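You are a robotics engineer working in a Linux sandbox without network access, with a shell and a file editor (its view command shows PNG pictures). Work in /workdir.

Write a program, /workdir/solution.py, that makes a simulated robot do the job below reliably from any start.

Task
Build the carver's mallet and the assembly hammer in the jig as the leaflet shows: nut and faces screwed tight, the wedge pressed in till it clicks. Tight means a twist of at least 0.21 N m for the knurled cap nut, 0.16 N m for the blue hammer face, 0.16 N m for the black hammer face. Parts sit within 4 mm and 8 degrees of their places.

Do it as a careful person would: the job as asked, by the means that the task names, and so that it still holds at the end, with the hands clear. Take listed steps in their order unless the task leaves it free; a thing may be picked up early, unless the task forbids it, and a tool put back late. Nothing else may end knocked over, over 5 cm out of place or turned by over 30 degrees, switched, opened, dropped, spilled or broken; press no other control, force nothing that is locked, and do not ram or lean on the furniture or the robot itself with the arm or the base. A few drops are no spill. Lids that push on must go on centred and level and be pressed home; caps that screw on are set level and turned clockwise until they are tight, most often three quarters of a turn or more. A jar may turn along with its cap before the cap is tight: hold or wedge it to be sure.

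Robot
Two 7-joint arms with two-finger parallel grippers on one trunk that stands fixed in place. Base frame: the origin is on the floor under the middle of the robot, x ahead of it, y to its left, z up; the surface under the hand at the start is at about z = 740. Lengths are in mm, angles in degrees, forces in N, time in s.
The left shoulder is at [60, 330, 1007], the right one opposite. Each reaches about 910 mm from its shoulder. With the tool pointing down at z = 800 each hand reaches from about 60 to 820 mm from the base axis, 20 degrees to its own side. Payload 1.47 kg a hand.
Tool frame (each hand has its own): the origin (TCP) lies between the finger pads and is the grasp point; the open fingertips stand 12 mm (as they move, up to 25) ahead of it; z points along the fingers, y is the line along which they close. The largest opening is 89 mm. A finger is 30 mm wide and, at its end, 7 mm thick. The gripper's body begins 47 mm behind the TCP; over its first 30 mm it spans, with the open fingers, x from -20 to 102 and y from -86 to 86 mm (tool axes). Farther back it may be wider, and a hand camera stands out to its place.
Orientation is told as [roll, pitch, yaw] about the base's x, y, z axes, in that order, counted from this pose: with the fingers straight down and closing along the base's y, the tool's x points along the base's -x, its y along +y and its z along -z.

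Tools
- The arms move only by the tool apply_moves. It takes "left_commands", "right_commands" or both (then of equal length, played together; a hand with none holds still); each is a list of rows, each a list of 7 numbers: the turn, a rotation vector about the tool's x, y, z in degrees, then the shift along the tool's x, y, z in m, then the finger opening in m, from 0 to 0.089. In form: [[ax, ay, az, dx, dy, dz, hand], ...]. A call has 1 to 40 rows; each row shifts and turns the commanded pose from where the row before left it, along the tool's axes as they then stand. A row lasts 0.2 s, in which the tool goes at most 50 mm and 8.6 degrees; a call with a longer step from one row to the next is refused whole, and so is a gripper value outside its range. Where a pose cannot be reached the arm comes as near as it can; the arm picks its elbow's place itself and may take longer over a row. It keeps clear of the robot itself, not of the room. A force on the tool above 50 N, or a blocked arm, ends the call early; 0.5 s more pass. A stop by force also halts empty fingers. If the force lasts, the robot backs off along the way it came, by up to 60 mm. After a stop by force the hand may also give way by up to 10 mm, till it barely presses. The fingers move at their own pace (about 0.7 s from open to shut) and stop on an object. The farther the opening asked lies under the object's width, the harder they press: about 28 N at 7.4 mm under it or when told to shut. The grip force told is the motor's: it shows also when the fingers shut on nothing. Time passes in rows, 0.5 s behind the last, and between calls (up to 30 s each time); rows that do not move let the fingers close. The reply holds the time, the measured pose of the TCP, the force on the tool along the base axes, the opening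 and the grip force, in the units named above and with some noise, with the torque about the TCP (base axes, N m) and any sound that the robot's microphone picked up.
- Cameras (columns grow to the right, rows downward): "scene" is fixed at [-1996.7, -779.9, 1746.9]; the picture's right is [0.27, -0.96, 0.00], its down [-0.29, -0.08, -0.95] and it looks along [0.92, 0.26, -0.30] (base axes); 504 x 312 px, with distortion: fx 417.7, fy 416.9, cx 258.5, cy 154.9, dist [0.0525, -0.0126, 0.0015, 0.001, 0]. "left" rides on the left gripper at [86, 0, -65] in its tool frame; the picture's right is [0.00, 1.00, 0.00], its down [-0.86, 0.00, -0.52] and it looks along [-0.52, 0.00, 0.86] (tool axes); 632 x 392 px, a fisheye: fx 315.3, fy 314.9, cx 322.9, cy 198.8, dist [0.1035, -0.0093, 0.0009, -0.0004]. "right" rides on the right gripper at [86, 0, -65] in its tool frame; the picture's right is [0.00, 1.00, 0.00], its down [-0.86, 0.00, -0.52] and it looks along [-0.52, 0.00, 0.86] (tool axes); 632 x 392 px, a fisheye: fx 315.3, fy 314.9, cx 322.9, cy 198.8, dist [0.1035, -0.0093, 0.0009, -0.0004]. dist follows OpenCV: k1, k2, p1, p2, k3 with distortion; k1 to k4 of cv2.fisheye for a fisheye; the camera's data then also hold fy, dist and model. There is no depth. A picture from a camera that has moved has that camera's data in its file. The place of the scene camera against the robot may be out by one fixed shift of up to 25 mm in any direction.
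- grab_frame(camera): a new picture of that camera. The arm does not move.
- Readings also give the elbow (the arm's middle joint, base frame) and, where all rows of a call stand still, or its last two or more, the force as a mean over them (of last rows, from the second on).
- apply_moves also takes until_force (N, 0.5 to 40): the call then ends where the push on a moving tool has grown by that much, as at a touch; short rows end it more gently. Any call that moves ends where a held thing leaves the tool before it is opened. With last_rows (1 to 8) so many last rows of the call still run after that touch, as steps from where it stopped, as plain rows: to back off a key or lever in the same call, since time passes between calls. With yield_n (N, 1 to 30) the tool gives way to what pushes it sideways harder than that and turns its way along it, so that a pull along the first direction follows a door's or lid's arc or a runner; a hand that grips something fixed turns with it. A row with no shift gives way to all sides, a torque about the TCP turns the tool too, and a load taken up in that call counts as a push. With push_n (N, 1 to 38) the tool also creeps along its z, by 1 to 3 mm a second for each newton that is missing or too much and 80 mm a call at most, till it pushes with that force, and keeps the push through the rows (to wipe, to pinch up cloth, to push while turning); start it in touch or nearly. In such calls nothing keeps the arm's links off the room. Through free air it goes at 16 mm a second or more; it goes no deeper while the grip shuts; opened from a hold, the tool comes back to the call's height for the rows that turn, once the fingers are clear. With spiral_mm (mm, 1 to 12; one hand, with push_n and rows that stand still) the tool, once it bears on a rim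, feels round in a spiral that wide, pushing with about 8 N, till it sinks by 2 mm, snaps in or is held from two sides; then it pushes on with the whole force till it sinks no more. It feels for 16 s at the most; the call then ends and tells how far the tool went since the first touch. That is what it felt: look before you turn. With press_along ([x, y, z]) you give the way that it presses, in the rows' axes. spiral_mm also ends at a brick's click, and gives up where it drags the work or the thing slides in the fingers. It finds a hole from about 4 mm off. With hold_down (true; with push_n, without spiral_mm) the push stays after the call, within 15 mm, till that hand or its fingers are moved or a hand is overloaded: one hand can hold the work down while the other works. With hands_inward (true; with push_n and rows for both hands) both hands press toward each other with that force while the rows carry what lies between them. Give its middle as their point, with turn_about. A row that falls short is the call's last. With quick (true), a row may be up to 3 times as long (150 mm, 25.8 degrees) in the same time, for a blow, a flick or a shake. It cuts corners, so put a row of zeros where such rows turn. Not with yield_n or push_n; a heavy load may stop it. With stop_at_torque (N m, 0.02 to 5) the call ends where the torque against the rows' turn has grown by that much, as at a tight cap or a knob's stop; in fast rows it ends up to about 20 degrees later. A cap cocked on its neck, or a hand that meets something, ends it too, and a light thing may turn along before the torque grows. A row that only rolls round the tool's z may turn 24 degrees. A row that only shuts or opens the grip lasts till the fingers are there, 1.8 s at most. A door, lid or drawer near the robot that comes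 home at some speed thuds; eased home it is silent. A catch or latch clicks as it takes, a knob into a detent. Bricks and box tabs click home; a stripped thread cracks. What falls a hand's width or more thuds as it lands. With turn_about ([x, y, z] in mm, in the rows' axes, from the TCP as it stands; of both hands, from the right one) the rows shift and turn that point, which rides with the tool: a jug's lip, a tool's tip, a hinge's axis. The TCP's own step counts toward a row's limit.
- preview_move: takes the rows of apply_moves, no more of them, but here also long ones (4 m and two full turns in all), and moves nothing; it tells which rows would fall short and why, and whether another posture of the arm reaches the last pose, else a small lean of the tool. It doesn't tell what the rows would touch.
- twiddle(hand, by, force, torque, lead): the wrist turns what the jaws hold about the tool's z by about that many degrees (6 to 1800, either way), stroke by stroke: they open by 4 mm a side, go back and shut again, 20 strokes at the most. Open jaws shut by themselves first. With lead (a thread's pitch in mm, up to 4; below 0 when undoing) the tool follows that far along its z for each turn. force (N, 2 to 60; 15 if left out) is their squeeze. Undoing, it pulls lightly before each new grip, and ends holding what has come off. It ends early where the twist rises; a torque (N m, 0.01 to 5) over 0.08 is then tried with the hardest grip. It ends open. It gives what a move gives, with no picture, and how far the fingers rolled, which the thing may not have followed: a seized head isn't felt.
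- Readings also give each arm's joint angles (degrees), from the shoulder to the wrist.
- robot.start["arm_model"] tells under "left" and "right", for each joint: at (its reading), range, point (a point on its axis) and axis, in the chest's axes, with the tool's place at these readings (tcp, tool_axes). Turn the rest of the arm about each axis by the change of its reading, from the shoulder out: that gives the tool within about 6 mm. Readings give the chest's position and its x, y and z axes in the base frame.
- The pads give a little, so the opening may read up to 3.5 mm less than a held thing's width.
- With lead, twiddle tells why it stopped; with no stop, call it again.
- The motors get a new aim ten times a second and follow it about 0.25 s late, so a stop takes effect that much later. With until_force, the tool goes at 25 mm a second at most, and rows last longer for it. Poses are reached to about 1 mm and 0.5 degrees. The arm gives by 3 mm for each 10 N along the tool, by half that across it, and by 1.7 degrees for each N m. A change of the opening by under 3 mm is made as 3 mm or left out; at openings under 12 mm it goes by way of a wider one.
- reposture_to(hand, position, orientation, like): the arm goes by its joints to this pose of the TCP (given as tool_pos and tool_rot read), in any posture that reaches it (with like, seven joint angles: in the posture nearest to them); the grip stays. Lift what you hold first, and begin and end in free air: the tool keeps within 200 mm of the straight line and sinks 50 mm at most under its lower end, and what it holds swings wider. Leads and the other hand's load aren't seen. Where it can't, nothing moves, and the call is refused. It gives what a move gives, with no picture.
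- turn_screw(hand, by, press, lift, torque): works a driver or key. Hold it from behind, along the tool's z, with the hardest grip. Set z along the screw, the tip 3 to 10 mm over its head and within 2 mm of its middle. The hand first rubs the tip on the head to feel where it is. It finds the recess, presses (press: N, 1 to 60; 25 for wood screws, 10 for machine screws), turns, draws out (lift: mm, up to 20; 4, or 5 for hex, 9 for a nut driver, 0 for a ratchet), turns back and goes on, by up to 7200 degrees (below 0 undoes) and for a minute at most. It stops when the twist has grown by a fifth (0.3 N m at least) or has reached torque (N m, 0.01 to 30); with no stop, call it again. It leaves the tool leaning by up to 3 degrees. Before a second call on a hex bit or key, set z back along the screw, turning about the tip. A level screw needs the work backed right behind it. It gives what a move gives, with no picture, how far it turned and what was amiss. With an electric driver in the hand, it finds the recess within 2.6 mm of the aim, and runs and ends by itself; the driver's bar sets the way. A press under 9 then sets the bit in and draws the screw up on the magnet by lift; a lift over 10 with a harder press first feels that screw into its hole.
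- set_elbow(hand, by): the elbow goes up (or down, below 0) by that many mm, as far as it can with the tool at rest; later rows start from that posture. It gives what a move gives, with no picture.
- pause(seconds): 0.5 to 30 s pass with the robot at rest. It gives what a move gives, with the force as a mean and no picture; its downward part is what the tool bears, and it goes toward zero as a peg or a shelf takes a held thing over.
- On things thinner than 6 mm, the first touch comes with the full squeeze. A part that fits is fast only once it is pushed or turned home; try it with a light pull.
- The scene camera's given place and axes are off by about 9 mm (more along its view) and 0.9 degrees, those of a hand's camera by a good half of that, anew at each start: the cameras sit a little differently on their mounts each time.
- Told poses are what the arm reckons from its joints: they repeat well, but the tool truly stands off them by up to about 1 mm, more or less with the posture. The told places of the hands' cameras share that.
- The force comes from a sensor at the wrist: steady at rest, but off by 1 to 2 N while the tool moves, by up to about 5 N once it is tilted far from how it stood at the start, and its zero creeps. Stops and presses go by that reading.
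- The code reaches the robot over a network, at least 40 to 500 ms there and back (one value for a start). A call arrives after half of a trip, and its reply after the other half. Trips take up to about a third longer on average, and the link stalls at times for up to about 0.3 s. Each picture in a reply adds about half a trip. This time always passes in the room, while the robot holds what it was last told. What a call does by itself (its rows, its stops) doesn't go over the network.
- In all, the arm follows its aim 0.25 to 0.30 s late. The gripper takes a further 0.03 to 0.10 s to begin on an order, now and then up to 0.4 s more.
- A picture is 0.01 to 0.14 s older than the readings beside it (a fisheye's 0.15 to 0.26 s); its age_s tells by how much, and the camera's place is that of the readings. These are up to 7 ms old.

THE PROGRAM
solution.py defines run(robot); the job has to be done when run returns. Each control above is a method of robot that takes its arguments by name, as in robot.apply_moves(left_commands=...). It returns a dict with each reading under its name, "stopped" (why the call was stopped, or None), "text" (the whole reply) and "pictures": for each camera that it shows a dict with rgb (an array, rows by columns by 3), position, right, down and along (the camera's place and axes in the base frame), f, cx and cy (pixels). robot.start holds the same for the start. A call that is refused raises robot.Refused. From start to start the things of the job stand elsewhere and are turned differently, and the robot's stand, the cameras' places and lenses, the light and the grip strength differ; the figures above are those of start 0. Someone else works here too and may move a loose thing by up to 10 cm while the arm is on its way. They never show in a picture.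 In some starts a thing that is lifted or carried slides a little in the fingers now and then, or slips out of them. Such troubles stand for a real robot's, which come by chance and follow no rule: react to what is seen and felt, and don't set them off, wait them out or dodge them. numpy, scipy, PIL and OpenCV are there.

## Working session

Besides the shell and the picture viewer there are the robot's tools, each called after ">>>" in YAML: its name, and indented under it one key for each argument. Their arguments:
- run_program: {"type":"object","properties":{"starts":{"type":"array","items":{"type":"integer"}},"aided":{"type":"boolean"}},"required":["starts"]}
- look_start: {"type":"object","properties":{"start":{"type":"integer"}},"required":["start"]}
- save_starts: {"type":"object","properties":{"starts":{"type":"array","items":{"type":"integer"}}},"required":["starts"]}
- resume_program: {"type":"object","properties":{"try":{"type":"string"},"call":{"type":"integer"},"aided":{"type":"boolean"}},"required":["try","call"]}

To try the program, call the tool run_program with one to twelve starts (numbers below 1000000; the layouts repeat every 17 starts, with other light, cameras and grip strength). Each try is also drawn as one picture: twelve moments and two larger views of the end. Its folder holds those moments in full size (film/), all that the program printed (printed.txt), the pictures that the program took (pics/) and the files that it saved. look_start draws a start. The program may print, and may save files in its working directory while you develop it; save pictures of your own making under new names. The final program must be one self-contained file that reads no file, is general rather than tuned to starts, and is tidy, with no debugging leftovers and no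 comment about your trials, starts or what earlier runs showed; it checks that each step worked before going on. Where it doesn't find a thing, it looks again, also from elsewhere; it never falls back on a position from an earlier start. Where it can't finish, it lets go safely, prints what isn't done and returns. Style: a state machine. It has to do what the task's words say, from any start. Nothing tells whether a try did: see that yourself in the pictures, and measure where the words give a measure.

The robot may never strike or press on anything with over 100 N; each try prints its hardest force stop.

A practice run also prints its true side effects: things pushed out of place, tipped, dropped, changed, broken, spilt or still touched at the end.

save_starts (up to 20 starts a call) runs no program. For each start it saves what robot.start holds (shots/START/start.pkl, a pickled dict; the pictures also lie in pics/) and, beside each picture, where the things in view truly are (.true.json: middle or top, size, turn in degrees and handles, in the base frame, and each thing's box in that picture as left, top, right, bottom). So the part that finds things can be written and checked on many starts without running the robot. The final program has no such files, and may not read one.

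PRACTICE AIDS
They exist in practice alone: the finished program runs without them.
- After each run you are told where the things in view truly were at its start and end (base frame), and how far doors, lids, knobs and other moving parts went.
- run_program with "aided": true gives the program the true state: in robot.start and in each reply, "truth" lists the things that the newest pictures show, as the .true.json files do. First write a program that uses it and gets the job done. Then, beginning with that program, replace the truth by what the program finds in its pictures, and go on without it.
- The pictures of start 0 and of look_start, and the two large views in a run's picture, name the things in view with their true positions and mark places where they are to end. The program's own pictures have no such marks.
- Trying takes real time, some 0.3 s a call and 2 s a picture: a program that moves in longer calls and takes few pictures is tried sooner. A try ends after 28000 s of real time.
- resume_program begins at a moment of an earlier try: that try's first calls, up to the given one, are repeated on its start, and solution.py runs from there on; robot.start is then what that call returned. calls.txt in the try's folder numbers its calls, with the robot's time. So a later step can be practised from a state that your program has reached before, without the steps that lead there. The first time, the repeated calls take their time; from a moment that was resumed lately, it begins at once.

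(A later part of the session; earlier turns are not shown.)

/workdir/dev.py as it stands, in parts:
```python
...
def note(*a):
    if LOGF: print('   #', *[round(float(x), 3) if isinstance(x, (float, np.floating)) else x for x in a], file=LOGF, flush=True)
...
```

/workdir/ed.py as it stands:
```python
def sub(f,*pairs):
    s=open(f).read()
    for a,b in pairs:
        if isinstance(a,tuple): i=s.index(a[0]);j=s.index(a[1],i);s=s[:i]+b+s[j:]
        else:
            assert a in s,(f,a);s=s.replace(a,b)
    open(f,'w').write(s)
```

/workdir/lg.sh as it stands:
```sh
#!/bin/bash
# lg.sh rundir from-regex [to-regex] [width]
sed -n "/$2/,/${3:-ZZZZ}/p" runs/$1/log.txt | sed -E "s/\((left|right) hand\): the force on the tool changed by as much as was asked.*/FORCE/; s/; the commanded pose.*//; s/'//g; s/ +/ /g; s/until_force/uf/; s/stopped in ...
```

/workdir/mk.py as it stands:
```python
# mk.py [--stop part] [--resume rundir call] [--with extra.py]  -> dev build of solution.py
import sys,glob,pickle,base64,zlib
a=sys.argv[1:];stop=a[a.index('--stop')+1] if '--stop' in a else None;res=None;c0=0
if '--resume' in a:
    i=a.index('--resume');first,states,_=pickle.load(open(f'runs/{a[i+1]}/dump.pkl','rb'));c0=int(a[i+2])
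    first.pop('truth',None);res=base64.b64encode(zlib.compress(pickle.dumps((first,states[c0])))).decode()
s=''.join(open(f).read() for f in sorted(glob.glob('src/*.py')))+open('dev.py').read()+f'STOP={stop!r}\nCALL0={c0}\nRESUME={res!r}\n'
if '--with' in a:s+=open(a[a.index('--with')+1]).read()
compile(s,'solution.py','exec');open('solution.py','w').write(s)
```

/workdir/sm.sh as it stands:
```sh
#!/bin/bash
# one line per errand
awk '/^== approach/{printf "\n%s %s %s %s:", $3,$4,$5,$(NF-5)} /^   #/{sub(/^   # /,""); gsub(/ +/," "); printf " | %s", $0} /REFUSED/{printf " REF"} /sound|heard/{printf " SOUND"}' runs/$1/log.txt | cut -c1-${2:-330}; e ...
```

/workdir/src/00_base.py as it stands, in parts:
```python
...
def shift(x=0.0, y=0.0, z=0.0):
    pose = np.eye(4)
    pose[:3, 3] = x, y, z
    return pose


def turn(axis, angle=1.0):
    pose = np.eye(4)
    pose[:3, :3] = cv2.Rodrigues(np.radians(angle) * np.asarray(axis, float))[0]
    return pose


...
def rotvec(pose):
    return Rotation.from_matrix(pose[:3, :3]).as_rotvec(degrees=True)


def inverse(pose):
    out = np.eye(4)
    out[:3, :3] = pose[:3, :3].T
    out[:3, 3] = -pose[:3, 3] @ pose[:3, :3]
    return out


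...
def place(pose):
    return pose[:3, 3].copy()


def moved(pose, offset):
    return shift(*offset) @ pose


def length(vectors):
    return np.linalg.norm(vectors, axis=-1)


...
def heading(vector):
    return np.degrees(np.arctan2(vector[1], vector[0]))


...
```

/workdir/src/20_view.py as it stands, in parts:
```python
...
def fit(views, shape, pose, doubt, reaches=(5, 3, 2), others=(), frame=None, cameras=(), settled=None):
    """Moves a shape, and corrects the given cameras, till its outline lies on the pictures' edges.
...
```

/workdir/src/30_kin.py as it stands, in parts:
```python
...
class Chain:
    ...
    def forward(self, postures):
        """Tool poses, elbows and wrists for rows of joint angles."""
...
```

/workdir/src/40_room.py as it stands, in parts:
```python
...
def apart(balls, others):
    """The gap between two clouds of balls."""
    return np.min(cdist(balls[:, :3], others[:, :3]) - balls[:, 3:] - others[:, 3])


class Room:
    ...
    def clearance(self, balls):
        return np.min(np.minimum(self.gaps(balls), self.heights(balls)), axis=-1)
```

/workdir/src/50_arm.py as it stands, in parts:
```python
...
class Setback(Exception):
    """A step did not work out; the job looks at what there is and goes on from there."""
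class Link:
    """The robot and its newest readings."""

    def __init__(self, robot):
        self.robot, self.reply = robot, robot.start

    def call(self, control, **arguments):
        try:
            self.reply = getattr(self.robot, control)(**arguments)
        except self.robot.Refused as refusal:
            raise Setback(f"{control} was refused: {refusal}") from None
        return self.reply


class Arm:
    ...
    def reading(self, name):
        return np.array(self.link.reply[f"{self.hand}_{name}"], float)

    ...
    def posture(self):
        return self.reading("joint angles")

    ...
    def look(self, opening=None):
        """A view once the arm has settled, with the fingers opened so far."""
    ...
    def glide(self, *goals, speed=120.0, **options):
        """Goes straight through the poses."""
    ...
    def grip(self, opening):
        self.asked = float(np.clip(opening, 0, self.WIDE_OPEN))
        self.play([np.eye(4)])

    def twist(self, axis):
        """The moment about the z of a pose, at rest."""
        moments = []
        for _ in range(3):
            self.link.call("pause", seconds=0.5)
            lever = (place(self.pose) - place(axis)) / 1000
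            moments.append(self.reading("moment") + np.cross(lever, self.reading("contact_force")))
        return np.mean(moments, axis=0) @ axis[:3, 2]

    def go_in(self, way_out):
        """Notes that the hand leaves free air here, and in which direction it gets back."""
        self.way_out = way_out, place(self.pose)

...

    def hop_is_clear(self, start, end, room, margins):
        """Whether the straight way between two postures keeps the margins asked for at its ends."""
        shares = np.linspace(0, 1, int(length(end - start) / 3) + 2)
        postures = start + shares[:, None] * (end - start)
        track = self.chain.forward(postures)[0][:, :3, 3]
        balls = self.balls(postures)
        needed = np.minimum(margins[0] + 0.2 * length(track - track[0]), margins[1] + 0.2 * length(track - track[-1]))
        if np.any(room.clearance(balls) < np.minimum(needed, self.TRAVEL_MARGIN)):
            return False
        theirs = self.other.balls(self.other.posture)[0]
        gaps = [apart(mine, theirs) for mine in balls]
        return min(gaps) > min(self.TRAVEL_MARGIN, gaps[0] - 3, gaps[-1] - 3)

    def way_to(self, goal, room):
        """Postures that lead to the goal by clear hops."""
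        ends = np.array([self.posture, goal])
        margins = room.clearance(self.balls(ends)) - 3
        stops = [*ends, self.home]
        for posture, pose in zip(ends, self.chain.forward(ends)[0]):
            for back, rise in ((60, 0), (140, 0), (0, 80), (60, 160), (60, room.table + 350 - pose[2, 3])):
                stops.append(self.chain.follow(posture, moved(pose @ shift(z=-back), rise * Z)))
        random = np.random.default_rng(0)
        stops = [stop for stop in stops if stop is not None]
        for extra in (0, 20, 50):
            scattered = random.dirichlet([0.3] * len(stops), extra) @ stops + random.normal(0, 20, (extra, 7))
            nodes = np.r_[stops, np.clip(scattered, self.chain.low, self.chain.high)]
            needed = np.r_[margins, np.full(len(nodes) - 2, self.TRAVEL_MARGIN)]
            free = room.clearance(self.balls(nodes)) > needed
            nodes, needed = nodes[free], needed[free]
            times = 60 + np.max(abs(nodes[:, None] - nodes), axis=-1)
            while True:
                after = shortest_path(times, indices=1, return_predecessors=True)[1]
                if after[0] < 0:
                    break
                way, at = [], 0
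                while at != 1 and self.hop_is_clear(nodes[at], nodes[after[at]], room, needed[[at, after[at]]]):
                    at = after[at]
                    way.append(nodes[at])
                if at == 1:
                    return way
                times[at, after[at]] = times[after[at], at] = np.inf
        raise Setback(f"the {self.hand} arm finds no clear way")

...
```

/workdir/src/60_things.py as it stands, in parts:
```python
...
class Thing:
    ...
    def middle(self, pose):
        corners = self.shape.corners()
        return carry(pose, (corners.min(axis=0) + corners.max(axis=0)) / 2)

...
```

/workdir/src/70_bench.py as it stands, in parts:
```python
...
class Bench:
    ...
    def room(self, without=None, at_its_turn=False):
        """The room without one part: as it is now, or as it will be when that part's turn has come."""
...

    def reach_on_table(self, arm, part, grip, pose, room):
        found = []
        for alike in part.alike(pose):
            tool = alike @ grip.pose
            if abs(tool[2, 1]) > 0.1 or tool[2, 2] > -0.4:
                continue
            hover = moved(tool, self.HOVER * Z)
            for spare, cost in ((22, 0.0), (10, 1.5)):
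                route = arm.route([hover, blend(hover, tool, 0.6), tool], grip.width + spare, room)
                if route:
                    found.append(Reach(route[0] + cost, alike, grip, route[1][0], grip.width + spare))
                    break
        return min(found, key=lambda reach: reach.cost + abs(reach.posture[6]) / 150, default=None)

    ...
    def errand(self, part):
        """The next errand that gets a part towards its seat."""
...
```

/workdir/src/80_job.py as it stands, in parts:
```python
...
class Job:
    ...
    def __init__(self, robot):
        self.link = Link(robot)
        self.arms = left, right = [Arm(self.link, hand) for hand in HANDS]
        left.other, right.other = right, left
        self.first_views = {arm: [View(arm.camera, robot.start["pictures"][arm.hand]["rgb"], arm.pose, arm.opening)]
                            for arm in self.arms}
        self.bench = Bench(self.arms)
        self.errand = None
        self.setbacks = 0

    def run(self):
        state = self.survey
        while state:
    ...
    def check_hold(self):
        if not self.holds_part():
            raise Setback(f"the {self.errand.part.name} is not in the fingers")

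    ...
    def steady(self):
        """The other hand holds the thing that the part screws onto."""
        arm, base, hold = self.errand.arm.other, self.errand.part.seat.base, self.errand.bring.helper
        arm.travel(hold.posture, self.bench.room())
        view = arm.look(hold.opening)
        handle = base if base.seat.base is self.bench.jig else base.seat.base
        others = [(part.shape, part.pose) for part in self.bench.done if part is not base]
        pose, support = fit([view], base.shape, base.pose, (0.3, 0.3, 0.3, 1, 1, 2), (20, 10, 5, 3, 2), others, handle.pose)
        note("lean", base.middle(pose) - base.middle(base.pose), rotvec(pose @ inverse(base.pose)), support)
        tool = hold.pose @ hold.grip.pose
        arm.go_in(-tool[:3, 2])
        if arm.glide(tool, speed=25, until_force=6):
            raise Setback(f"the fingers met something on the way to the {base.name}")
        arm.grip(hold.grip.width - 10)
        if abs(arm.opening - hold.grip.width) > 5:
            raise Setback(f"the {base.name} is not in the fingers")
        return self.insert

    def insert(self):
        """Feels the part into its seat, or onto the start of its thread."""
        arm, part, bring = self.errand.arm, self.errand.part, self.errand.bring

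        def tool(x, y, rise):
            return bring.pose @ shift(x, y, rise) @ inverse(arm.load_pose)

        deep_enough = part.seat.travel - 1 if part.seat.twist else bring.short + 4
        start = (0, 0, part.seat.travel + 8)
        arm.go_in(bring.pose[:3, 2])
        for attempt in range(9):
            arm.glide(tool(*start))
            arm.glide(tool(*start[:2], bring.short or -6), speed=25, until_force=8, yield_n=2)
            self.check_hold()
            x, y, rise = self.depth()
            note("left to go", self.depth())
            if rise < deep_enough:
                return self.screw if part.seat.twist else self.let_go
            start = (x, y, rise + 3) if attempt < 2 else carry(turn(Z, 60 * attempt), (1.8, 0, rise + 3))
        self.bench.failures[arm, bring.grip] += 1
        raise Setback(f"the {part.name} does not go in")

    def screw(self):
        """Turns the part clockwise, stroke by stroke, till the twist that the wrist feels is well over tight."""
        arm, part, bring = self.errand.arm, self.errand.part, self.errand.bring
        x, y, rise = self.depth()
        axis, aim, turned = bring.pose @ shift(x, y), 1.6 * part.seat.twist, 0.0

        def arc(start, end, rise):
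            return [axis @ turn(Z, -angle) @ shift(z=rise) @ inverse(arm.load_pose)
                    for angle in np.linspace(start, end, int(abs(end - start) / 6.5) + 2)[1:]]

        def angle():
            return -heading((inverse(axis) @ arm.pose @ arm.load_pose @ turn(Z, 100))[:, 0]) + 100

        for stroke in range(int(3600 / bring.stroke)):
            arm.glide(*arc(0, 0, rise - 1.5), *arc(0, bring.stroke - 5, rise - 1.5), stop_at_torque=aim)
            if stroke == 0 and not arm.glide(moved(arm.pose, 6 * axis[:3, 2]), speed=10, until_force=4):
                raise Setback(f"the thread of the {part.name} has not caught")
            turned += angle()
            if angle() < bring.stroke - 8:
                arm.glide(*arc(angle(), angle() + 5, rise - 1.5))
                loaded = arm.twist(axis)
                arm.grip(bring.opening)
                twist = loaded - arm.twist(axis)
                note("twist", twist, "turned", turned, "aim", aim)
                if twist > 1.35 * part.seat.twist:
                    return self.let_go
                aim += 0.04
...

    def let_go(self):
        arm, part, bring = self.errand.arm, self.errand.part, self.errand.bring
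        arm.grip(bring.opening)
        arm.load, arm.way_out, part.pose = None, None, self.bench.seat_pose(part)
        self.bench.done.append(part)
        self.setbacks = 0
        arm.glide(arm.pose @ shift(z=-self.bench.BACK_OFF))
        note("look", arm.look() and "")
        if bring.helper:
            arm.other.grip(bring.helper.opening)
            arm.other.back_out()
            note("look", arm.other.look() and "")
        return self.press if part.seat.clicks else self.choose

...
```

```bash
cd /workdir
./sm.sh 017_start4 400; ./lg.sh 017_start4 '== approach orange' '== insert orange' 150 | head -50;  for s in 3 7 12; do ./sm.sh 017_start$s 250 | head -14; done
```

```text
 | calibrated left [569.68 -0.19 740.82] [0.05 0.12 0.01] 0.906 [ 6.19 0.35 -6.26 0.1 -0.49 -0.21 1.26 0.13 -0.6 ] | calibrated right [570. 0.18 741.03] [-0.07 0.1 0.03] 0.904 [ 1.42 -0.45 -3.35 0.24 0.27 0.44 0.53 -0.73 -0.22] | found black face [ 742.36 -281.36 752.93] | found slotted block [ 419.61 -299.73 753.43] | found brown ring [361.33 158.22 746.93] | found orange ring [347.05 280.77 748.
mallet handle left 55: | seen [ 0.16 -0.08 0. ] 0.895 | in hand [-0.1 0.15 0.25] [-0.03 0.76 0.04] 0.792 | left to go [-0.46 -0.68 38.08] | left to go [-0.64 -0.93 37.35] | left to go [-0.53 -0.48 0.91] | look 
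hammer handle right 55: | seen [0.75 0.17 0. ] 0.859 REF REF REF | in hand [1.43 0.07 0.09] [ 0.05 -1.43 -0.14] 0.899 | left to go [-1.68 -0.66 0.95] | look 
brass cone left 45: | seen [-0.07 0.52 0. ] 0.859 REF REF REF | in hand [-0.12 0.1 -0.06] [ 0.05 -0.02 0.06] 0.846 | left to go [0.86 0.34 1.8 ] | look 
brown ring left 45: | seen [0.22 1.03 0. ] 0.779 REF REF | in hand [ 1.21 0.08 -1.11] [-0.04 1.34 -0.04] 0.805 | left to go [ 0.92 -0.3 1.24] | look 
cream ring left 45: | seen [0.02 0.34 0. ] 0.859 | in hand [-0.41 0.02 0.66] [-0.12 -0.87 -0.12] 0.774 | left to go [ 1.47 -0.3 1.48] | look 
red ring left 45: | seen [0.3 0.05 0. ] 0.85 | in hand [-0.79 0.06 0.86] [-0.02 -0.3 -0.02] 0.892 | left to go [0.76 0.17 1.15] | look 
yellow ring left 45: | seen [0.1 0.25 0. ] 0.85 REF | in hand [0.3 0.24 0.06] [-0.08 0.13 -0.07] 0.781 | left to go [1.16 0.37 1.67] | look 
black ring left 45: | seen [0.1 0.03 0. ] 0.927 | in hand [-0.45 0.05 0.47] [-0.01 -0.49 -0.01] 0.838 | left to go [ 1.11 -0.42 1.58] | look 
orange ring left 45: | seen [0.13 0.39 0. ] 0.854 | SETBACK the orange ring is not in the fingers | found orange ring [377.77 235.47 748.93]
orange ring left 45: | seen [-0.13 0.44 0. ] 0.853 REF REF | in hand [0.57 0.27 0.34] [0. 1.1 0.01] 0.816 | left to go [ 1.56 -0.27 1.35] | look 
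brass disc left 45: | seen [0.13 0.37 0. ] 0.78 REF REF | in hand [ 2.03 0.34 -1.06] [-0.09 1.58 -0.1 ] 0.738 | left to go [0.36 0.08 1.05] | look 
cap nut left 0: | seen [ 0.62 -0.15 0. ] 0.858 | in hand [-0.16 0.02 0.31] [ 0.12 2.4 -0. ] 0.734 | lean [0.25 0.31 0.54] [-0.14 0.12 0. ] 0.413 | left to go [-0.39 -0.8 8.91]

== approach orange ring left tilt 45 after call 199 cpu 16
200 319.2 repos l [582.3, 91.2, 1085.9] F [-1.0, -0.2, 0.3] M [0.03, -0.07, 0.04] o 65.7 0.0 q [ 14 -9 11 127 19 16 -21]
201 322.9 repos l [346.4, 284.6, 822.7] F [-1.1, 0.4, 0.5] M [0.01, -0.08, 0.05] o 65.7 0.0 q [ -25 26 -6 136 -130 -58 17]
202 324.0 apply l 1 [347.4, 285.0, 822.8] F [-1.1, 0.3, 0.9] M [0.06, -0.08, 0.05] o 79.7 0.1 
203 pic left view 38
 # seen [0.13 0.39 0. ] 0.854
== take orange ring left tilt 45 after call 203 cpu 16
204 327.1 apply l 12 {uf: 6} [346.9, 285.7, 767.1] F [-0.9, 0.4, 0.8] M [0.02, -0.06, 0.02] o 79.7 0.0 q [ -27 36 -4 134 -126 -53 9]
205 328.5 apply l 1 [347.0, 285.2, 767.4] F [-0.9, 0.4, 0.8] M [0.03, -0.07, 0.03] o 47.6 0.1 
 # SETBACK the orange ring is not in the fingers
== recover orange ring left tilt 45 after call 205 cpu 16
206 329.5 apply l 1 [347.0, 285.2, 767.4] F [-1.1, 0.5, 0.7] M [0.01, -0.08, 0.04] o 67.6 0.1 
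207 330.9 apply l 4 [346.4, 285.3, 822.6] F [-1.3, 0.0, 0.7] M [0.05, -0.1, 0.06] o 67.6 0.0 q [ -24 26 -6 136 -130 -58 17]
== choose after call 207 cpu 16
== search orange ring left tilt 45 after call 207 cpu 16
208 331.9 apply l 1 [346.3, 285.2, 822.7] F [-1.0, 0.4, 0.8] M [0.02, -0.07, 0.03] o 87.6 0.0 
209 334.1 repos l [345.8, 293.2, 918.3] F [-0.9, 0.1, 0.2] M [-0.01, -0.11, 0.02] o 87.6 0.0 q [ -21 -10 7 139 -152 -48 89]
210 335.2 pause l [346.0, 293.2, 918.3] F [-1.0, 0.2, -0.1] M [-0.03, -0.14, 0.02] o 87.6 0.0 
211 pic left view 39
212 342.0 repos l [339.1, 283.1, 918.4] F [-0.7, -0.4, 0.0] M [0.06, -0.09, 0.04] o 87.6 0.0 q [ 40 -11 -8 140 152 -49 -88]
213 343.1 pause l [339.1, 283.2, 918.4] F [-0.7, -0.6, -0.1] M [0.08, -0.09, 0.05] o 87.6 0.0 
214 pic left view 40
 # found orange ring [377.77 235.47 748.93]
== choose after call 214 cpu 16
== approach orange ring left tilt 45 after call 214 cpu 17
215 349.7 repos l [376.6, 239.6, 822.1] F [-1.0, 0.5, 0.7] M [0.0, -0.06, 0.02] o 87.6 0.1 q [ -24 21 -1 146 -112 -49 17]
216 350.7 apply l 1 [376.8, 239.6, 822.1] F [-1.0, 0.4, 0.6] M [0.01, -0.07, 0.02] o 79.7 0.1 
217 pic left view 41
 # seen [-0.13 0.44 0. ] 0.853
== take orange ring left tilt 45 after call 217 cpu 17
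218 353.8 apply l 12 {uf: 6} [376.0, 240.0, 767.7] F [-1.1, 0.2, 0.6] M [0.03, -0.08, 0.05] o 79.7 0.0 q [ -27 32 0 146 -104 -46 3]
219 355.2 apply l 1 [376.0, 240.1, 767.8] F [-1.2, 0.3, 1.1] M [-0.01, -0.09, 0.04] o 57.5 23.3 
220 356.6 apply l 4 [375.3, 239.4, 822.2] F [-1.0, 0.2, 0.5] M [0.04, -0.06, 0.03] o 57.5 23.7 q [ -24 21 -2 146 -112 -49 17]
== bring orange ring left tilt 45 after call 220 cpu 17
220 reposture_to REFUSED it found no way there; nothing moved [ 36. -11. -12. 122. 5. 25. -10.]
221 358.8 repos l [629.0, 233.3, 967.5] F [-1.2, -0.8, 0.1] M [0.08, -0.06, 0.13] o 57.5 23.7 q [ 6 6 -7 132 -60 -12 9]
221 reposture_to REFUSED it found no way there; nothing moved [ 36. -11. -12. 122. 5. 25. -10.]
222 360.3 repos l [639.8, 187.8, 1063.5] F [-1.3, -0.8, -0.4] M [0.08, -0.13, 0.12] o 57.5 23.0 q [ 13 -3 -1 128 -24 6 -3]
223 361.6 repos l [579.4, 94.1, 1132.7] F [-1.2, 0.0, 0.3] M [0.03, -0.05, 0.06] o 57.5 23.2 q [ 36 -11 -12 122 5 24 -10]
224 363.5 repos l [616.7, 73.2, 1045.4] F [-1.2, -0.1, -0.2] M [0.02, -0.09, 0.06] o 57.5 23.2 q [ 39 2 -13 123 18 12 -20]
225 364.6 pause l [616.7, 73.1, 1045.2] F [-1.2, -0.2, -0.1] M [0.03, -0.09, 0.07] o 57.5 23.2 
226 pic left view 42
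 # in hand [0.57 0.27 0.34] [0. 1.1 0.01] 0.816
== insert orange ring left tilt 45 after call 226 cpu 17
 | calibrated left [620.57 0.31 741. ] [-0. 0.05 0.04] 0.9 [-2.2 -3.38 -7.18 -0.04 0.09 0.12 1.11 0.22 -0.01] | calibrated right [620.24 0.18 740.59] [-0.05 0.1 0.02] 0.897 [ 2.27 0.15 -0.49 0.25 -0.25 -0.48 0.7 -0.17 -0.57] | found black face [ 792.
mallet handle left 55: | seen [0.31 0.54 0. ] 0.898 REF | in hand [-0.19 0.26 0.3 ] [ 0.04 -0.12 -0.04] 0.779 | left to go [0.38 0.22 0.95] | look 
hammer handle right 65: | seen [0.33 0. 0. ] 0.817 | in hand [ 0.01 0.45 -0.72] [ 0.17 -1.63 -0.28] 0.951 | left to go [-2.32 -0.52 0.59] | look 
brass cone left 45: | seen [-0.72 0.04 0. ] 0.855 REF | in hand [ 0.03 0.22 -0.02] [0.01 0.54 0.01] 0.867 | left to go [ 1.09 -0.52 1.95] | look 
brown ring left 45: | seen [-0.36 0.46 0. ] 0.829 | in hand [ 1.18 0.27 -0.81] [0.05 1.86 0.04] 0.83 | left to go [ 2.22 -0.53 1.75] | look 
cream ring left 45: | seen [-0.77 0.32 0. ] 0.863 | in hand [-0.15 0.3 0.96] [-0.09 0.96 -0.1 ] 0.787 | left to go [1.75 0.08 1.84] | look 
red ring left 45: | seen [-0.63 0.11 0. ] 0.847 | in hand [-0.82 0.3 0.97] [-0.01 -0.09 -0.01] 0.886 | left to go [0.65 0.27 1.76] | look 
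yellow ring left 45: | seen [-0.45 0.11 0. ] 0.855 REF | in hand [-0.15 0.28 -0.02] [-0.17 1.2 -0.15] 0.785 | left to go [ 0.85 -0.71 2.17] | look 
black ring left 45: | seen [-0.06 -0.04 0. ] 0.844 | in hand [-0.65 0.21 0.34] [-0.05 0.82 -0.05] 0.893 | left to go [ 1.03 -0.58 1.63] | look 
orange ring left 45: | seen [-0.56 0.34 0. ] 0.856 REF | in hand [0.02 0.37 0.29] [0.07 0.45 0.06] 0.817 | left to go [1.15 0.03 1.44] | look 
brass disc left 45: | seen [-0.5 0.43 0. ] 0.808 REF REF | in hand [ 2.23 0.21 -0.93] [-0.14 1.49 -0.14] 0.762 | left to go [ 1.29 -0.17 1.76] | look 
cap nut left 25: | seen [-0.36 -0.24 0. ] 0.717 | in hand [-0.12 0.08 0.03] [0.16 1.79 0.07] 0.75 REF REF REF REF | SETBACK reposture_to was refused: it found no way there; nothing moved | in hand [-0.83 0.21 0.63] [-0.1 0.97 -0.04] 0.765
cap nut left 25: | seen [-0.1 -0.81 0. ] 0.728 | in hand [0.58 0.11 0.53] [0.17 1.89 0.08] 0.742 REF REF REF REF | SETBACK reposture_to was refused: it found no way there; nothing moved | in hand [0.05 0.26 0.93] [-0.08 1.08 -0.04] 0.784
cap nut left 25: | seen [ 0.83 -2.07 0. ] 0.752 | in hand [-0.75 0.1 0.09] [-0.03 1.35 -0.02] 0.792 REF REF REF REF | SETBACK reposture_to was refused: it found no way there; nothing moved | in hand [-1.39 0.21 0.71] [-0.09 1.39 -0.04] 0.794
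 | calibrated left [469.8 -49.45 740.63] [0.02 0.08 0.03] 0.877 [-0.15 -2.97 -0.59 -0.28 0.04 0.13 1.39 0.07 -0.47] | calibrated right [470.19 -49.05 740.84] [0.04 0.04 0.14] 0.889 [-3.9 -2.87 5.34 -0.17 -0.36 -0.48 -0.01 -1.22 -0.21] | found black f
mallet handle left 55: | seen [-0.24 -0.05 0. ] 0.872 | in hand [ 1.58 0.27 -0.71] [ 0.26 -1.93 -0.27] 0.712 | left to go [ 0.1 -0.1 1.13] | look 
hammer handle right 55: | seen [-0.13 -0.33 0. ] 0.831 | in hand [1.08 0.31 1.3 ] [ 0.09 -1.14 -0.18] 0.813 | left to go [ 0.02 -0.75 1.48] | look 
brass cone left 45: | seen [-0.81 0.51 0. ] 0.839 REF REF REF | in hand [-0.19 0.05 -0.25] [ 0.06 -0.34 0.06] 0.802 | left to go [0.28 0.58 1.65] | look 
brown ring left 45: | seen [-0.62 0.66 0. ] 0.669 REF REF | in hand [ 0.98 -0.07 -1.09] [0.02 1.85 0.02] 0.811 | left to go [-1.11 0.54 1.4 ] | look 
cream ring left 45: | seen [-0.14 0.17 0. ] 0.816 | in hand [-0.01 0.17 0.44] [0.16 0.41 0.16] 0.73 | left to go [0.72 1.36 1.64] | look 
red ring right 45: | seen [-0.8 0.28 0. ] 0.75 | in hand [-1.79 0.19 1.39] [ 0.02 -2.68 0.02] 0.857 | left to go [ 1.95 -0.22 1.57] | look 
yellow ring left 45: | seen [ 0.04 -0.17 0. ] 0.842 | in hand [ 4.41 -0.09 -3.76] [-0.33 1.45 -0.32] 0.738 | SLID | left to go [ 1.73 -0.25 0.99] | look 
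black ring left 45: | seen [0.01 0.07 0. ] 0.877 REF REF | in hand [-0.67 -0.11 0.72] [-0.01 0.1 -0. ] 0.855 | left to go [ 1.56 -0.31 1.18] | look 
orange ring left 45: | seen [-0.23 0.2 0. ] 0.863 REF REF | in hand [0.4 0.07 0.17] [0.01 1.48 0.01] 0.792 | left to go [ 2.14 -0.59 1.37] | look 
brass disc left 45: | seen [0.19 0.82 0. ] 0.822 REF REF | in hand [ 1.15 0.26 -0.62] [-0.14 -0.18 -0.12] 0.712 | left to go [1.95 0.47 0.95] | look 
cap nut left 0: | seen [0.47 0.15 0. ] 0.742 | in hand [-0.43 -0.04 0.24] [ 0.04 2.25 -0. ] 0.721 | lean [ 0.31 -2.48 0.28] [ 1.1 0.29 -0. ] 0.472 | left to go [-0.39 -1.38 8.62] | twist 0.17 turned 2189.127 aim 0.336

 | calibrated left [ 620.12 -100.65 741.42] [-0.06 0.03 -0.09] 0.878 [ 1.39 -0.13 -5.94 0.26 -0.14 0.2 1.36 -0.58 -0.69] | calibrated right [619.87 -99.88 740.39] [-0.09 0.18 0.02] 0.901 [-7.14 3.98 -7.25 0.07 0.41 0.26 1.05 0.05 0.19] | found black 
mallet handle left 55: | seen [0.22 0.15 0. ] 0.856 | in hand [-0.21 -0.12 0.42] [-0. -0.29 -0.01] 0.793 | left to go [ 2. 0.44 37.61] | left to go [ 1.65 0.77 37.42] | left to go [ 1.43 0.92 36.93] | left to go [-1.21 2.09 40.4 ] | left to go [-1.76
hammer handle right 55: | seen [ 0.55 -0.27 0. ] 0.827 | in hand [0.9 0.21 0.03] [ 0.05 -1.39 -0.12] 0.913 | left to go [-3.62 -0.12 1.04] | look 
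brass cone left 45: | seen [0.39 0.59 0. ] 0.861 | in hand [-0.35 -0.07 0.05] [0.01 0.02 0.01] 0.839 | left to go [1.32 0.03 2.24] | look 
brown ring left 45: | seen [-0.95 0.63 0. ] 0.812 | in hand [ 0.73 -0.07 -0.39] [ 0.04 -0.68 0.03] 0.782 | left to go [-0.36 -0.1 1.81] | look 
cream ring left 45: | seen [0.22 0.98 0. ] 0.862 | in hand [-0.39 -0.12 0.27] [-0.06 0.15 -0.06] 0.762 | left to go [ 1.99 -0.64 1.95] | look 
red ring left 45: | seen [-0.92 0.24 0. ] 0.78 REF | in hand [-0.6 -0.04 1.28] [-0.02 -0.32 -0.02] 0.864 | left to go [1.21 0.41 1.81] | look 
yellow ring left 45: | seen [-0.79 0.35 0. ] 0.851 | in hand [ 0.02 -0.1 0.52] [-0.13 0.6 -0.13] 0.765 | left to go [ 1.42 -0.33 1.83] | look 
black ring left 45: | seen [-0.57 -0. 0. ] 0.811 | in hand [-0.74 -0.11 0.67] [ 0.04 -3.82 0.04] 0.822 | SLID | left to go [ 1.1 -0.09 0.26] | look 
orange ring left 45: | seen [-1.06 0.54 0. ] 0.886 | in hand [0.43 0.03 0.08] [0.05 1.33 0.05] 0.824 | left to go [ 1.41 -0. 1.4 ] | look 
brass disc left 45: | seen [-1. 0.38 0. ] 0.777 | in hand [ 0.89 0.26 -0.14] [-0.09 0.07 -0.11] 0.724 | left to go [0.63 0.13 1.51] | look 
cap nut left 25: | seen [-0.75 -0.99 0. ] 0.75 | in hand [-0.33 -0.31 0.2 ] [0.11 1.26 0.06] 0.684 | lean [-0.5 0.62 0.56] [-0.33 -0.13 0. ] 0.375 | left to go [ 0.32 -0.61 9.08] | twist 0.066 turned 2402.524 aim 0.336 | twist 0.253 turned 2678.876 a
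```

```bash
cd /workdir && cat > e1.py <<'E'
from ed import sub
sub('src/50_arm.py',
(('    def twist(self, axis):','    def go_in('),''),
(('    def hop_is_clear(','    def way_to('),'''    def clearance(self, postures, room):
        """How far the arm and its load are from the room and from the other arm, in each posture."""
        balls, theirs = self.balls(postures), self.other.balls(self.other.posture)[0]
        return np.minimum(room.clearance(balls), [apart(mine, theirs) for mine in balls])

    def hop_is_clear(self, start, end, room, margins):
        """Whether the straight way between two postures keeps the margins asked for at its ends."""
        shares = np.linspace(0, 1, int(length(end - start) / 3) + 2)
        postures = start + shares[:, None] * (end - start)
        track = self.chain.forward(postures)[0][:, :3, 3]
        needed = np.minimum(margins[0] + 0.2 * length(track - track[0]), margins[1] + 0.2 * length(track - track[-1]))
        return np.all(self.clearance(postures, room) > np.minimum(needed, self.TRAVEL_MARGIN))

'''),
('margins = room.clearance(self.balls(ends)) - 3','margins = self.clearance(ends, room) - 3'),
('free = room.clearance(self.balls(nodes)) > needed','free = self.clearance(nodes, room) > needed'),
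('''        self.robot, self.reply = robot, robot.start
''','''        self.robot, self.reply, self.sounds = robot, robot.start, ""
'''),
('''from None
        return self.reply''','''from None
        self.sounds += " ".join(re.findall(r"heard:.*", self.reply["text"]))
        return self.reply'''),
('"""The robot and its newest readings."""','"""The robot, its newest readings and what it has heard."""'),
)
open('src/55_spanner.py','w').write('''class Spanner:
    """A hand that turns its load on a thread. Angles count clockwise from the start of a stroke."""

    REGRIP_RISE = 2.5

    def __init__(self, arm, reach):
        self.arm, self.reach = arm, reach
        x, y, self.rise = place(inverse(reach.pose) @ arm.pose @ arm.load_pose)
        self.axis = reach.pose @ shift(x, y)
        self.turned = 0.0

    @property
    def angle(self):
        return 100 - heading((inverse(self.axis) @ self.arm.pose @ self.arm.load_pose @ turn(Z, 100))[:, 0])

    @property
    def twist(self):
        """The moment about the thread's axis that the wrist feels."""
        lever = (place(self.arm.pose) - place(self.axis)) / 1000
        return (self.arm.reading("moment") + np.cross(lever, self.arm.reading("contact_force"))) @ self.axis[:3, 2]

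    def swing(self, end, push=0.0, **options):
        angles = np.linspace(self.angle, end, int(abs(end - self.angle) / 6.5) + 2)
        return self.arm.glide(*(self.axis @ turn(Z, -angle) @ shift(z=self.rise - push) @ inverse(self.arm.load_pose)
                                for angle in angles[0 if push else 1:]), **options)

    def has_caught(self):
        """Tries with a light pull whether the thread holds."""
        return bool(self.arm.glide(moved(self.arm.pose, 4 * self.axis[:3, 2]), speed=10, until_force=4))

    def regrip(self):
        """Opens, goes back to the start of the stroke and shuts; returns the twist read with open fingers."""
        self.turned += self.angle
        self.rise = self.REGRIP_RISE
        self.arm.grip(self.reach.opening)
        self.swing(0)
        idle = self.twist
        self.arm.grip(self.reach.grip.width - 10)
        return idle

    def tighten(self, enough):
        """Turns in small steps till the twist is enough or the fingers slide; returns the highest twist."""
        idle, felt = self.regrip(), []
        for end in range(5, 46, 5):
            self.swing(end)
            felt.append(self.twist)
            if felt[-1] - idle > enough:
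                break
        self.arm.grip(self.reach.opening)
        note("twists", np.array(felt), idle, self.twist, "turned", self.turned)
        return np.max(felt - np.linspace(idle, self.twist, len(felt) + 1)[1:])


''')
sub('src/80_job.py',
(('    def screw(self):','    def let_go('),'''    def screw(self):
        """Turns the part clockwise: in long strokes till the twist rises, then with care till it is tight."""
        part, bring = self.errand.part, self.errand.bring
        spanner, tight, stiff = Spanner(self.errand.arm, bring), part.seat.twist, 0
        spanner.swing(bring.stroke - 5, push=2.0)
        if not spanner.has_caught():
            raise Setback(f"the thread of the {part.name} has not caught")
        while spanner.turned < 3600 and stiff < 4:
            idle = spanner.regrip()
            self.check_hold()
            if spanner.swing(bring.stroke - 5, push=1.0, stop_at_torque=0.16) or spanner.twist - idle > 0.16:
                twist = spanner.tighten(1.5 * tight)
                if twist > 1.15 * tight:
                    return self.let_go
                stiff += twist > 0.6 * tight
        self.doubts.append(f"the {part.name} may not be tight")
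        return self.let_go

'''),
('''        self.setbacks = 0

    def run''','''        self.setbacks = 0
        self.doubts = []

    def run'''),
(('        view = arm.look(hold.opening)\n','    def insert('),'''        view, tool = arm.look(hold.opening), hold.pose @ hold.grip.pose
        found = self.bench.lean(base, view) @ tool
        arm.go_in(-tool[:3, 2])
        if arm.glide(found @ shift(z=-45), found, speed=25, until_force=6):
            raise Setback(f"the fingers met something on the way to the {base.name}")
        arm.grip(hold.grip.width - 10)
        if abs(arm.opening - hold.grip.width) > 5:
            raise Setback(f"the {base.name} is not in the fingers")
        arm.glide(tool, speed=25, until_force=8)
        note("look", arm.look() and "")
        return self.insert

'''),
)
sub('src/70_bench.py',
('''    def reach_on_table(''','''    def lean(self, thing, view):
        """How a seated thing is seen to stand off its place. Only the hammer with its head on stays leaning."""
        if thing.blue_end is None:
            return np.eye(4)
        foot = thing.seat.base.pose
        others = [(part.shape, part.pose) for part in self.done if part.seat.base is self.parts[0]]
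        best, support = thing.pose, 0.0
        for way in sorted(itertools.product((0, -2, 2), (0, -2, 2), (0,)), key=length):
            if support < 0.7:
                seed = foot @ turn(way) @ inverse(foot) @ thing.pose
                trial = fit([view], thing.shape, seed, (0.3, 0.3, 0.3, 1, 1, 2), (14, 8, 5, 3, 2), others, foot)
                best, support = max((best, support), trial, key=lambda result: result[1])
        note("lean", thing.middle(best) - thing.middle(thing.pose), rotvec(best @ inverse(thing.pose)), support)
        return best @ inverse(thing.pose) if support > 0.4 else np.eye(4)

    def reach_on_table('''))
E
python3 e1.py && python3 mk.py
```

```text
(no output)
```

>>> run_program:
  starts: [3,4,7,12]
  aided: true

```text
start 3: the program ran to its end; ended at 576 s after 340 calls; force stops 0; side effects: none; picture: runs/019_start3/film.png
truly, at the start (base frame, mm): round mallet handle middle [528.0, 186.0, 770.0], turned -85.0 degrees; brass cone middle [463.0, 471.0, 747.0], turned -102.0 degrees; brown head ring middle [636.0, 318.0, 746.0], turned -3.0 degrees; cream head ring middle [740.0, 354.0, 749.0], turned 68.0 degrees; red head ring middle [687.0, 490.0, 745.0], turned -147.0 degrees; yellow head ring middle [552.0, 376.0, 749.0], turned -16.0 degrees; black head ring middle [711.0, 186.0, 745.0], turned -80.0 degrees; orange head ring middle [477.0, 289.0, 748.0], turned -73.0 degrees; brass disc middle [402.0, 86.0, 744.0], turned -17.0 degrees; oval hammer handle middle [625.0, -182.0, 767.0], turned -103.0 degrees; oval steel collar middle [471.0, 72.0, 746.0], turned -121.0 degrees; banded hammer head middle [565.0, -338.0, 762.0], turned 21.0 degrees; knurled cap nut middle [438.0, -72.0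, 750.0], turned -59.0 degrees; red wedge middle [462.0, -206.0, 747.0], turned -14.0 degrees; blue hammer face middle [815.0, -129.0, 752.0], turned 21.0 degrees; black hammer face middle [793.0, -213.0, 752.0], turned -121.0 degrees
truly, at the end (base frame, mm): round mallet handle middle [670.0, 70.0, 869.0], turned 154.0 degrees; brass cone middle [670.0, 70.0, 877.0], turned -87.0 degrees; brown head ring middle [670.0, 70.0, 890.0], turned -33.0 degrees; cream head ring middle [670.0, 70.0, 905.0], turned 37.0 degrees; oval hammer handle middle [575.0, -70.0, 870.0], turned -88.0 degrees; oval steel collar middle [471.0, 72.0, 746.0], turned -121.0 degrees; banded hammer head middle [565.0, -338.0, 762.0], turned 21.0 degrees; knurled cap nut middle [438.0, -73.0, 750.0], turned -60.0 degrees; red wedge middle [462.0, -206.0, 747.0], turned -14.0 degrees; blue hammer face middle [815.0, -129.0, 752.0], turned 21.0 degrees; black hammer face middle [793.0, -213.0, 752.0], turned -121.0 degrees; hammer rest middle [617.0, -180.0, 753.0], turned -103.0 degrees; slotted block middle [470.0, -300.0, 752.0], turned -90.0 degrees; mallet rest middle [513.0, 183.0, 754.0], turned -85.0 degrees
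Setback: the right arm finds no clear way.
Setback: the right arm finds no clear way.
Setback: the right arm finds no clear way.
Setback: the right arm finds no clear way.
Setback: the right arm finds no clear way.
Setback: the right arm finds no clear way.
Setback: the right arm finds no clear way.
Not done: cap nut, collar, hammer head, wedge, black face, blue face

start 4: the program ran to its end; ended at 1421 s after 917 calls; force stops 1, the hardest at 57 N; side effects: none; picture: runs/019_start4/film.png
truly, at the start (base frame, mm): round mallet handle middle [522.0, 180.0, 770.0], turned -91.0 degrees; brass cone middle [463.0, 363.0, 747.0], turned -113.0 degrees; brown head ring middle [362.0, 159.0, 746.0], turned 15.0 degrees; cream head ring middle [559.0, 506.0, 749.0], turned -112.0 degrees; red head ring middle [688.0, 197.0, 745.0], turned 68.0 degrees; yellow head ring middle [574.0, 289.0, 749.0], turned 59.0 degrees; black head ring middle [736.0, -8.0, 745.0], turned -11.0 degrees; orange head ring middle [347.0, 281.0, 748.0], turned -4.0 degrees; brass disc middle [372.0, 11.0, 744.0], turned -16.0 degrees; oval hammer handle middle [552.0, -185.0, 767.0], turned -81.0 degrees; oval steel collar middle [388.0, -87.0, 746.0], turned -135.0 degrees; banded hammer head middle [521.0, -367.0, 762.0], turned 12.0 degrees; knurled cap nut middle [421.0, 75.0, 750.0], turned 94.0 degrees; red wedge middle [717.0, -116.0, 747.0], turned 115.0 degrees; blue hammer face middle [425.0, -398.0, 752.0], turned -132.0 degrees; black hammer face middle [743.0, -281.0, 752.0], turned -128.0 degrees
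truly, at the end (base frame, mm): round mallet handle middle [620.0, 70.0, 869.0], turned 136.0 degrees; brass cone middle [619.0, 70.0, 877.0], turned 75.0 degrees; brown head ring middle [619.0, 70.0, 890.0], turned -66.0 degrees; cream head ring middle [619.0, 70.0, 905.0], turned -163.0 degrees; red head ring middle [620.0, 70.0, 919.0], turned 33.0 degrees; yellow head ring middle [620.0, 70.0, 933.0], turned 23.0 degrees; black head ring middle [620.0, 71.0, 947.0], turned 28.0 degrees; orange head ring middle [620.0, 70.0, 960.0], turned 34.0 degrees; brass disc middle [619.0, 70.0, 972.0], turned -67.0 degrees; oval hammer handle middle [525.0, -70.0, 870.0], turned -88.0 degrees; oval steel collar middle [525.0, -71.0, 938.0], turned 96.0 degrees; banded hammer head middle [525.0, -70.0, 966.0], turned 167.0 degrees; knurled cap nut middle [620.0, 70.0, 986.0], turned 160.0 degrees; red wedge middle [525.0, -70.0, 986.0], turned 91.0 degrees; blue hammer face middle [533.0, -131.0, 966.0], turned -172.0 degrees; black hammer face middle [517.0, -15.0, 966.0], turned -172.0 degrees
Setback: the left arm was stopped on its way: stopped (left hand): the force on the tool passed its limit at 57 N (the readings are from after the stop); the commanded pose is now the measured one.
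Setback: the thread of the blue face has not caught.
Setback: the right arm was stopped on its way: stopped (right hand): the held thing left the tool; the commanded pose is now the measured one.
Setback: the blue face is not in sight.
Setback: the blue face is not in sight.
Setback: the blue face is not in sight.
Setback: the blue face is not in sight.
Setback: the blue face is not in sight.
Not done: blue face

start 7: the program ran to its end; ended at 696 s after 435 calls; force stops 6, the hardest at 72 N; side effects: none; picture: runs/019_start7/film.png
truly, at the start (base frame, mm): round mallet handle middle [384.0, 129.0, 770.0], turned -87.0 degrees; brass cone middle [332.0, 268.0, 747.0], turned 164.0 degrees; brown head ring middle [364.0, 453.0, 746.0], turned 4.0 degrees; cream head ring middle [672.0, 32.0, 749.0], turned -109.0 degrees; red head ring middle [256.0, 263.0, 745.0], turned -110.0 degrees; yellow head ring middle [620.0, 118.0, 749.0], turned 158.0 degrees; black head ring middle [457.0, 239.0, 745.0], turned -74.0 degrees; orange head ring middle [535.0, 356.0, 748.0], turned -15.0 degrees; brass disc middle [321.0, 46.0, 744.0], turned 77.0 degrees; oval hammer handle middle [433.0, -214.0, 767.0], turned -92.0 degrees; oval steel collar middle [277.0, -276.0, 746.0], turned 22.0 degrees; banded hammer head middle [437.0, -359.0, 762.0], turned 30.0 degrees; knurled cap nut middle [314.0, -40.0, 750.0], turned -115.0 degrees; red wedge middle [358.0, -290.0, 747.0], turned 59.0 degrees; blue hammer face middle [532.0, -470.0, 752.0], turned 96.0 degrees; black hammer face middle [564.0, -280.0, 752.0], turned -90.0 degrees
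truly, at the end (base frame, mm): round mallet handle middle [520.0, 20.0, 869.0], turned 126.0 degrees; brass cone middle [520.0, 20.0, 877.0], turned -20.0 degrees; brown head ring middle [520.0, 20.0, 890.0], turned 154.0 degrees; cream head ring middle [520.0, 20.0, 905.0], turned 159.0 degrees; red head ring middle [520.0, 20.0, 919.0], turned -157.0 degrees; yellow head ring middle [520.0, 20.0, 933.0], turned 157.0 degrees; black head ring middle [520.0, 20.0, 947.0], turned -29.0 degrees; orange head ring middle [520.0, 20.0, 960.0], turned -16.0 degrees; brass disc middle [520.0, 21.0, 972.0], turned 31.0 degrees; oval hammer handle middle [425.0, -119.0, 870.0], turned 91.0 degrees; oval steel collar middle [277.0, -276.0, 746.0], turned 22.0 degrees; banded hammer head middle [437.0, -359.0, 762.0], turned 30.0 degrees; knurled cap nut middle [520.0, 20.0, 986.0], turned -34.0 degrees; red wedge middle [358.0, -290.0, 747.0], turned 59.0 degrees; blue hammer face middle [532.0, -470.0, 752.0], turned 96.0 degrees; black hammer face middle [564.0, -280.0, 752.0], turned -90.0 degrees
Setback: the left arm was stopped on its way: stopped (left hand): the force on the tool passed its limit at 56 N (the readings are from after the stop); the commanded pose is now the measured one.
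Setback: the left arm was stopped on its way: stopped (left hand): the force on the tool passed its limit at 55 N (the readings are from after the stop); the commanded pose is now the measured one.
Setback: the left arm was stopped on its way: stopped (left hand): the force on the tool passed its limit at 63 N (the readings are from after the stop); the commanded pose is now the measured one.
Setback: the left arm was stopped on its way: stopped (left hand): the force on the tool passed its limit at 56 N (the readings are from after the stop); the commanded pose is now the measured one.
Setback: the left arm was stopped on its way: stopped (left hand): the force on the tool passed its limit at 55 N (the readings are from after the stop); the commanded pose is now the measured one.
Setback: the left arm was stopped on its way: stopped (left hand): the force on the tool passed its limit at 72 N (the readings are from after the stop); the commanded pose is now the measured one.
Setback: reposture_to was refused: it found no way there; nothing moved.
Not done: collar, hammer head, wedge, black face, blue face

start 12: the program ran to its end; ended at 152 s after 86 calls; force stops 0; side effects: none; picture: runs/019_start12/film.png
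truly, at the start (base frame, mm): round mallet handle middle [572.0, 75.0, 770.0], turned -79.0 degrees; brass cone middle [750.0, 44.0, 747.0], turned -8.0 degrees; brown head ring middle [613.0, 366.0, 746.0], turned -122.0 degrees; cream head ring middle [790.0, -33.0, 749.0], turned 3.0 degrees; red head ring middle [573.0, 268.0, 745.0], turned -94.0 degrees; yellow head ring middle [597.0, 169.0, 749.0], turned -178.0 degrees; black head ring middle [660.0, 252.0, 745.0], turned -21.0 degrees; orange head ring middle [748.0, 296.0, 748.0], turned 165.0 degrees; brass disc middle [449.0, -81.0, 744.0], turned -36.0 degrees; oval hammer handle middle [604.0, -262.0, 767.0], turned -92.0 degrees; oval steel collar middle [741.0, -461.0, 746.0], turned 7.0 degrees; banded hammer head middle [587.0, -390.0, 762.0], turned 38.0 degrees; knurled cap nut middle [428.0, 186.0, 750.0], turned 52.0 degrees; red wedge middle [787.0, -330.0, 747.0], turned 96.0 degrees; blue hammer face middle [498.0, -524.0, 752.0], turned 173.0 degrees; black hammer face middle [675.0, -359.0, 752.0], turned -88.0 degrees
truly, at the end (base frame, mm): round mallet handle middle [670.0, -30.0, 869.0], turned -69.0 degrees; brown head ring middle [613.0, 366.0, 746.0], turned -122.0 degrees; cream head ring middle [790.0, -33.0, 749.0], turned 3.0 degrees; red head ring middle [573.0, 268.0, 745.0], turned -94.0 degrees; yellow head ring middle [597.0, 169.0, 749.0], turned -178.0 degrees; black head ring middle [660.0, 252.0, 745.0], turned -21.0 degrees; orange head ring middle [748.0, 296.0, 748.0], turned 165.0 degrees; brass disc middle [449.0, -81.0, 744.0], turned -36.0 degrees; oval hammer handle middle [575.0, -170.0, 870.0], turned -89.0 degrees; oval steel collar middle [741.0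, -461.0, 746.0], turned 7.0 degrees; banded hammer head middle [587.0, -390.0, 762.0], turned 38.0 degrees; knurled cap nut middle [428.0, 186.0, 750.0], turned 52.0 degrees; red wedge middle [787.0, -330.0, 747.0], turned 96.0 degrees; blue hammer face middle [498.0, -524.0, 752.0], turned 173.0 degrees; black hammer face middle [675.0, -359.0, 752.0], turned -88.0 degrees; hammer rest middle [596.0, -262.0, 753.0], turned -92.0 degrees
Setback: the right arm finds no clear way.
Setback: the right arm finds no clear way.
Setback: the right arm finds no clear way.
Setback: the right arm finds no clear way.
Setback: the right arm finds no clear way.
Setback: the right arm finds no clear way.
Setback: the right arm finds no clear way.
Not done: brass cone, brown ring, cream ring, red ring, yellow ring, black ring, orange ring, brass disc, cap nut, collar, hammer head, wedge, black face, blue face
```

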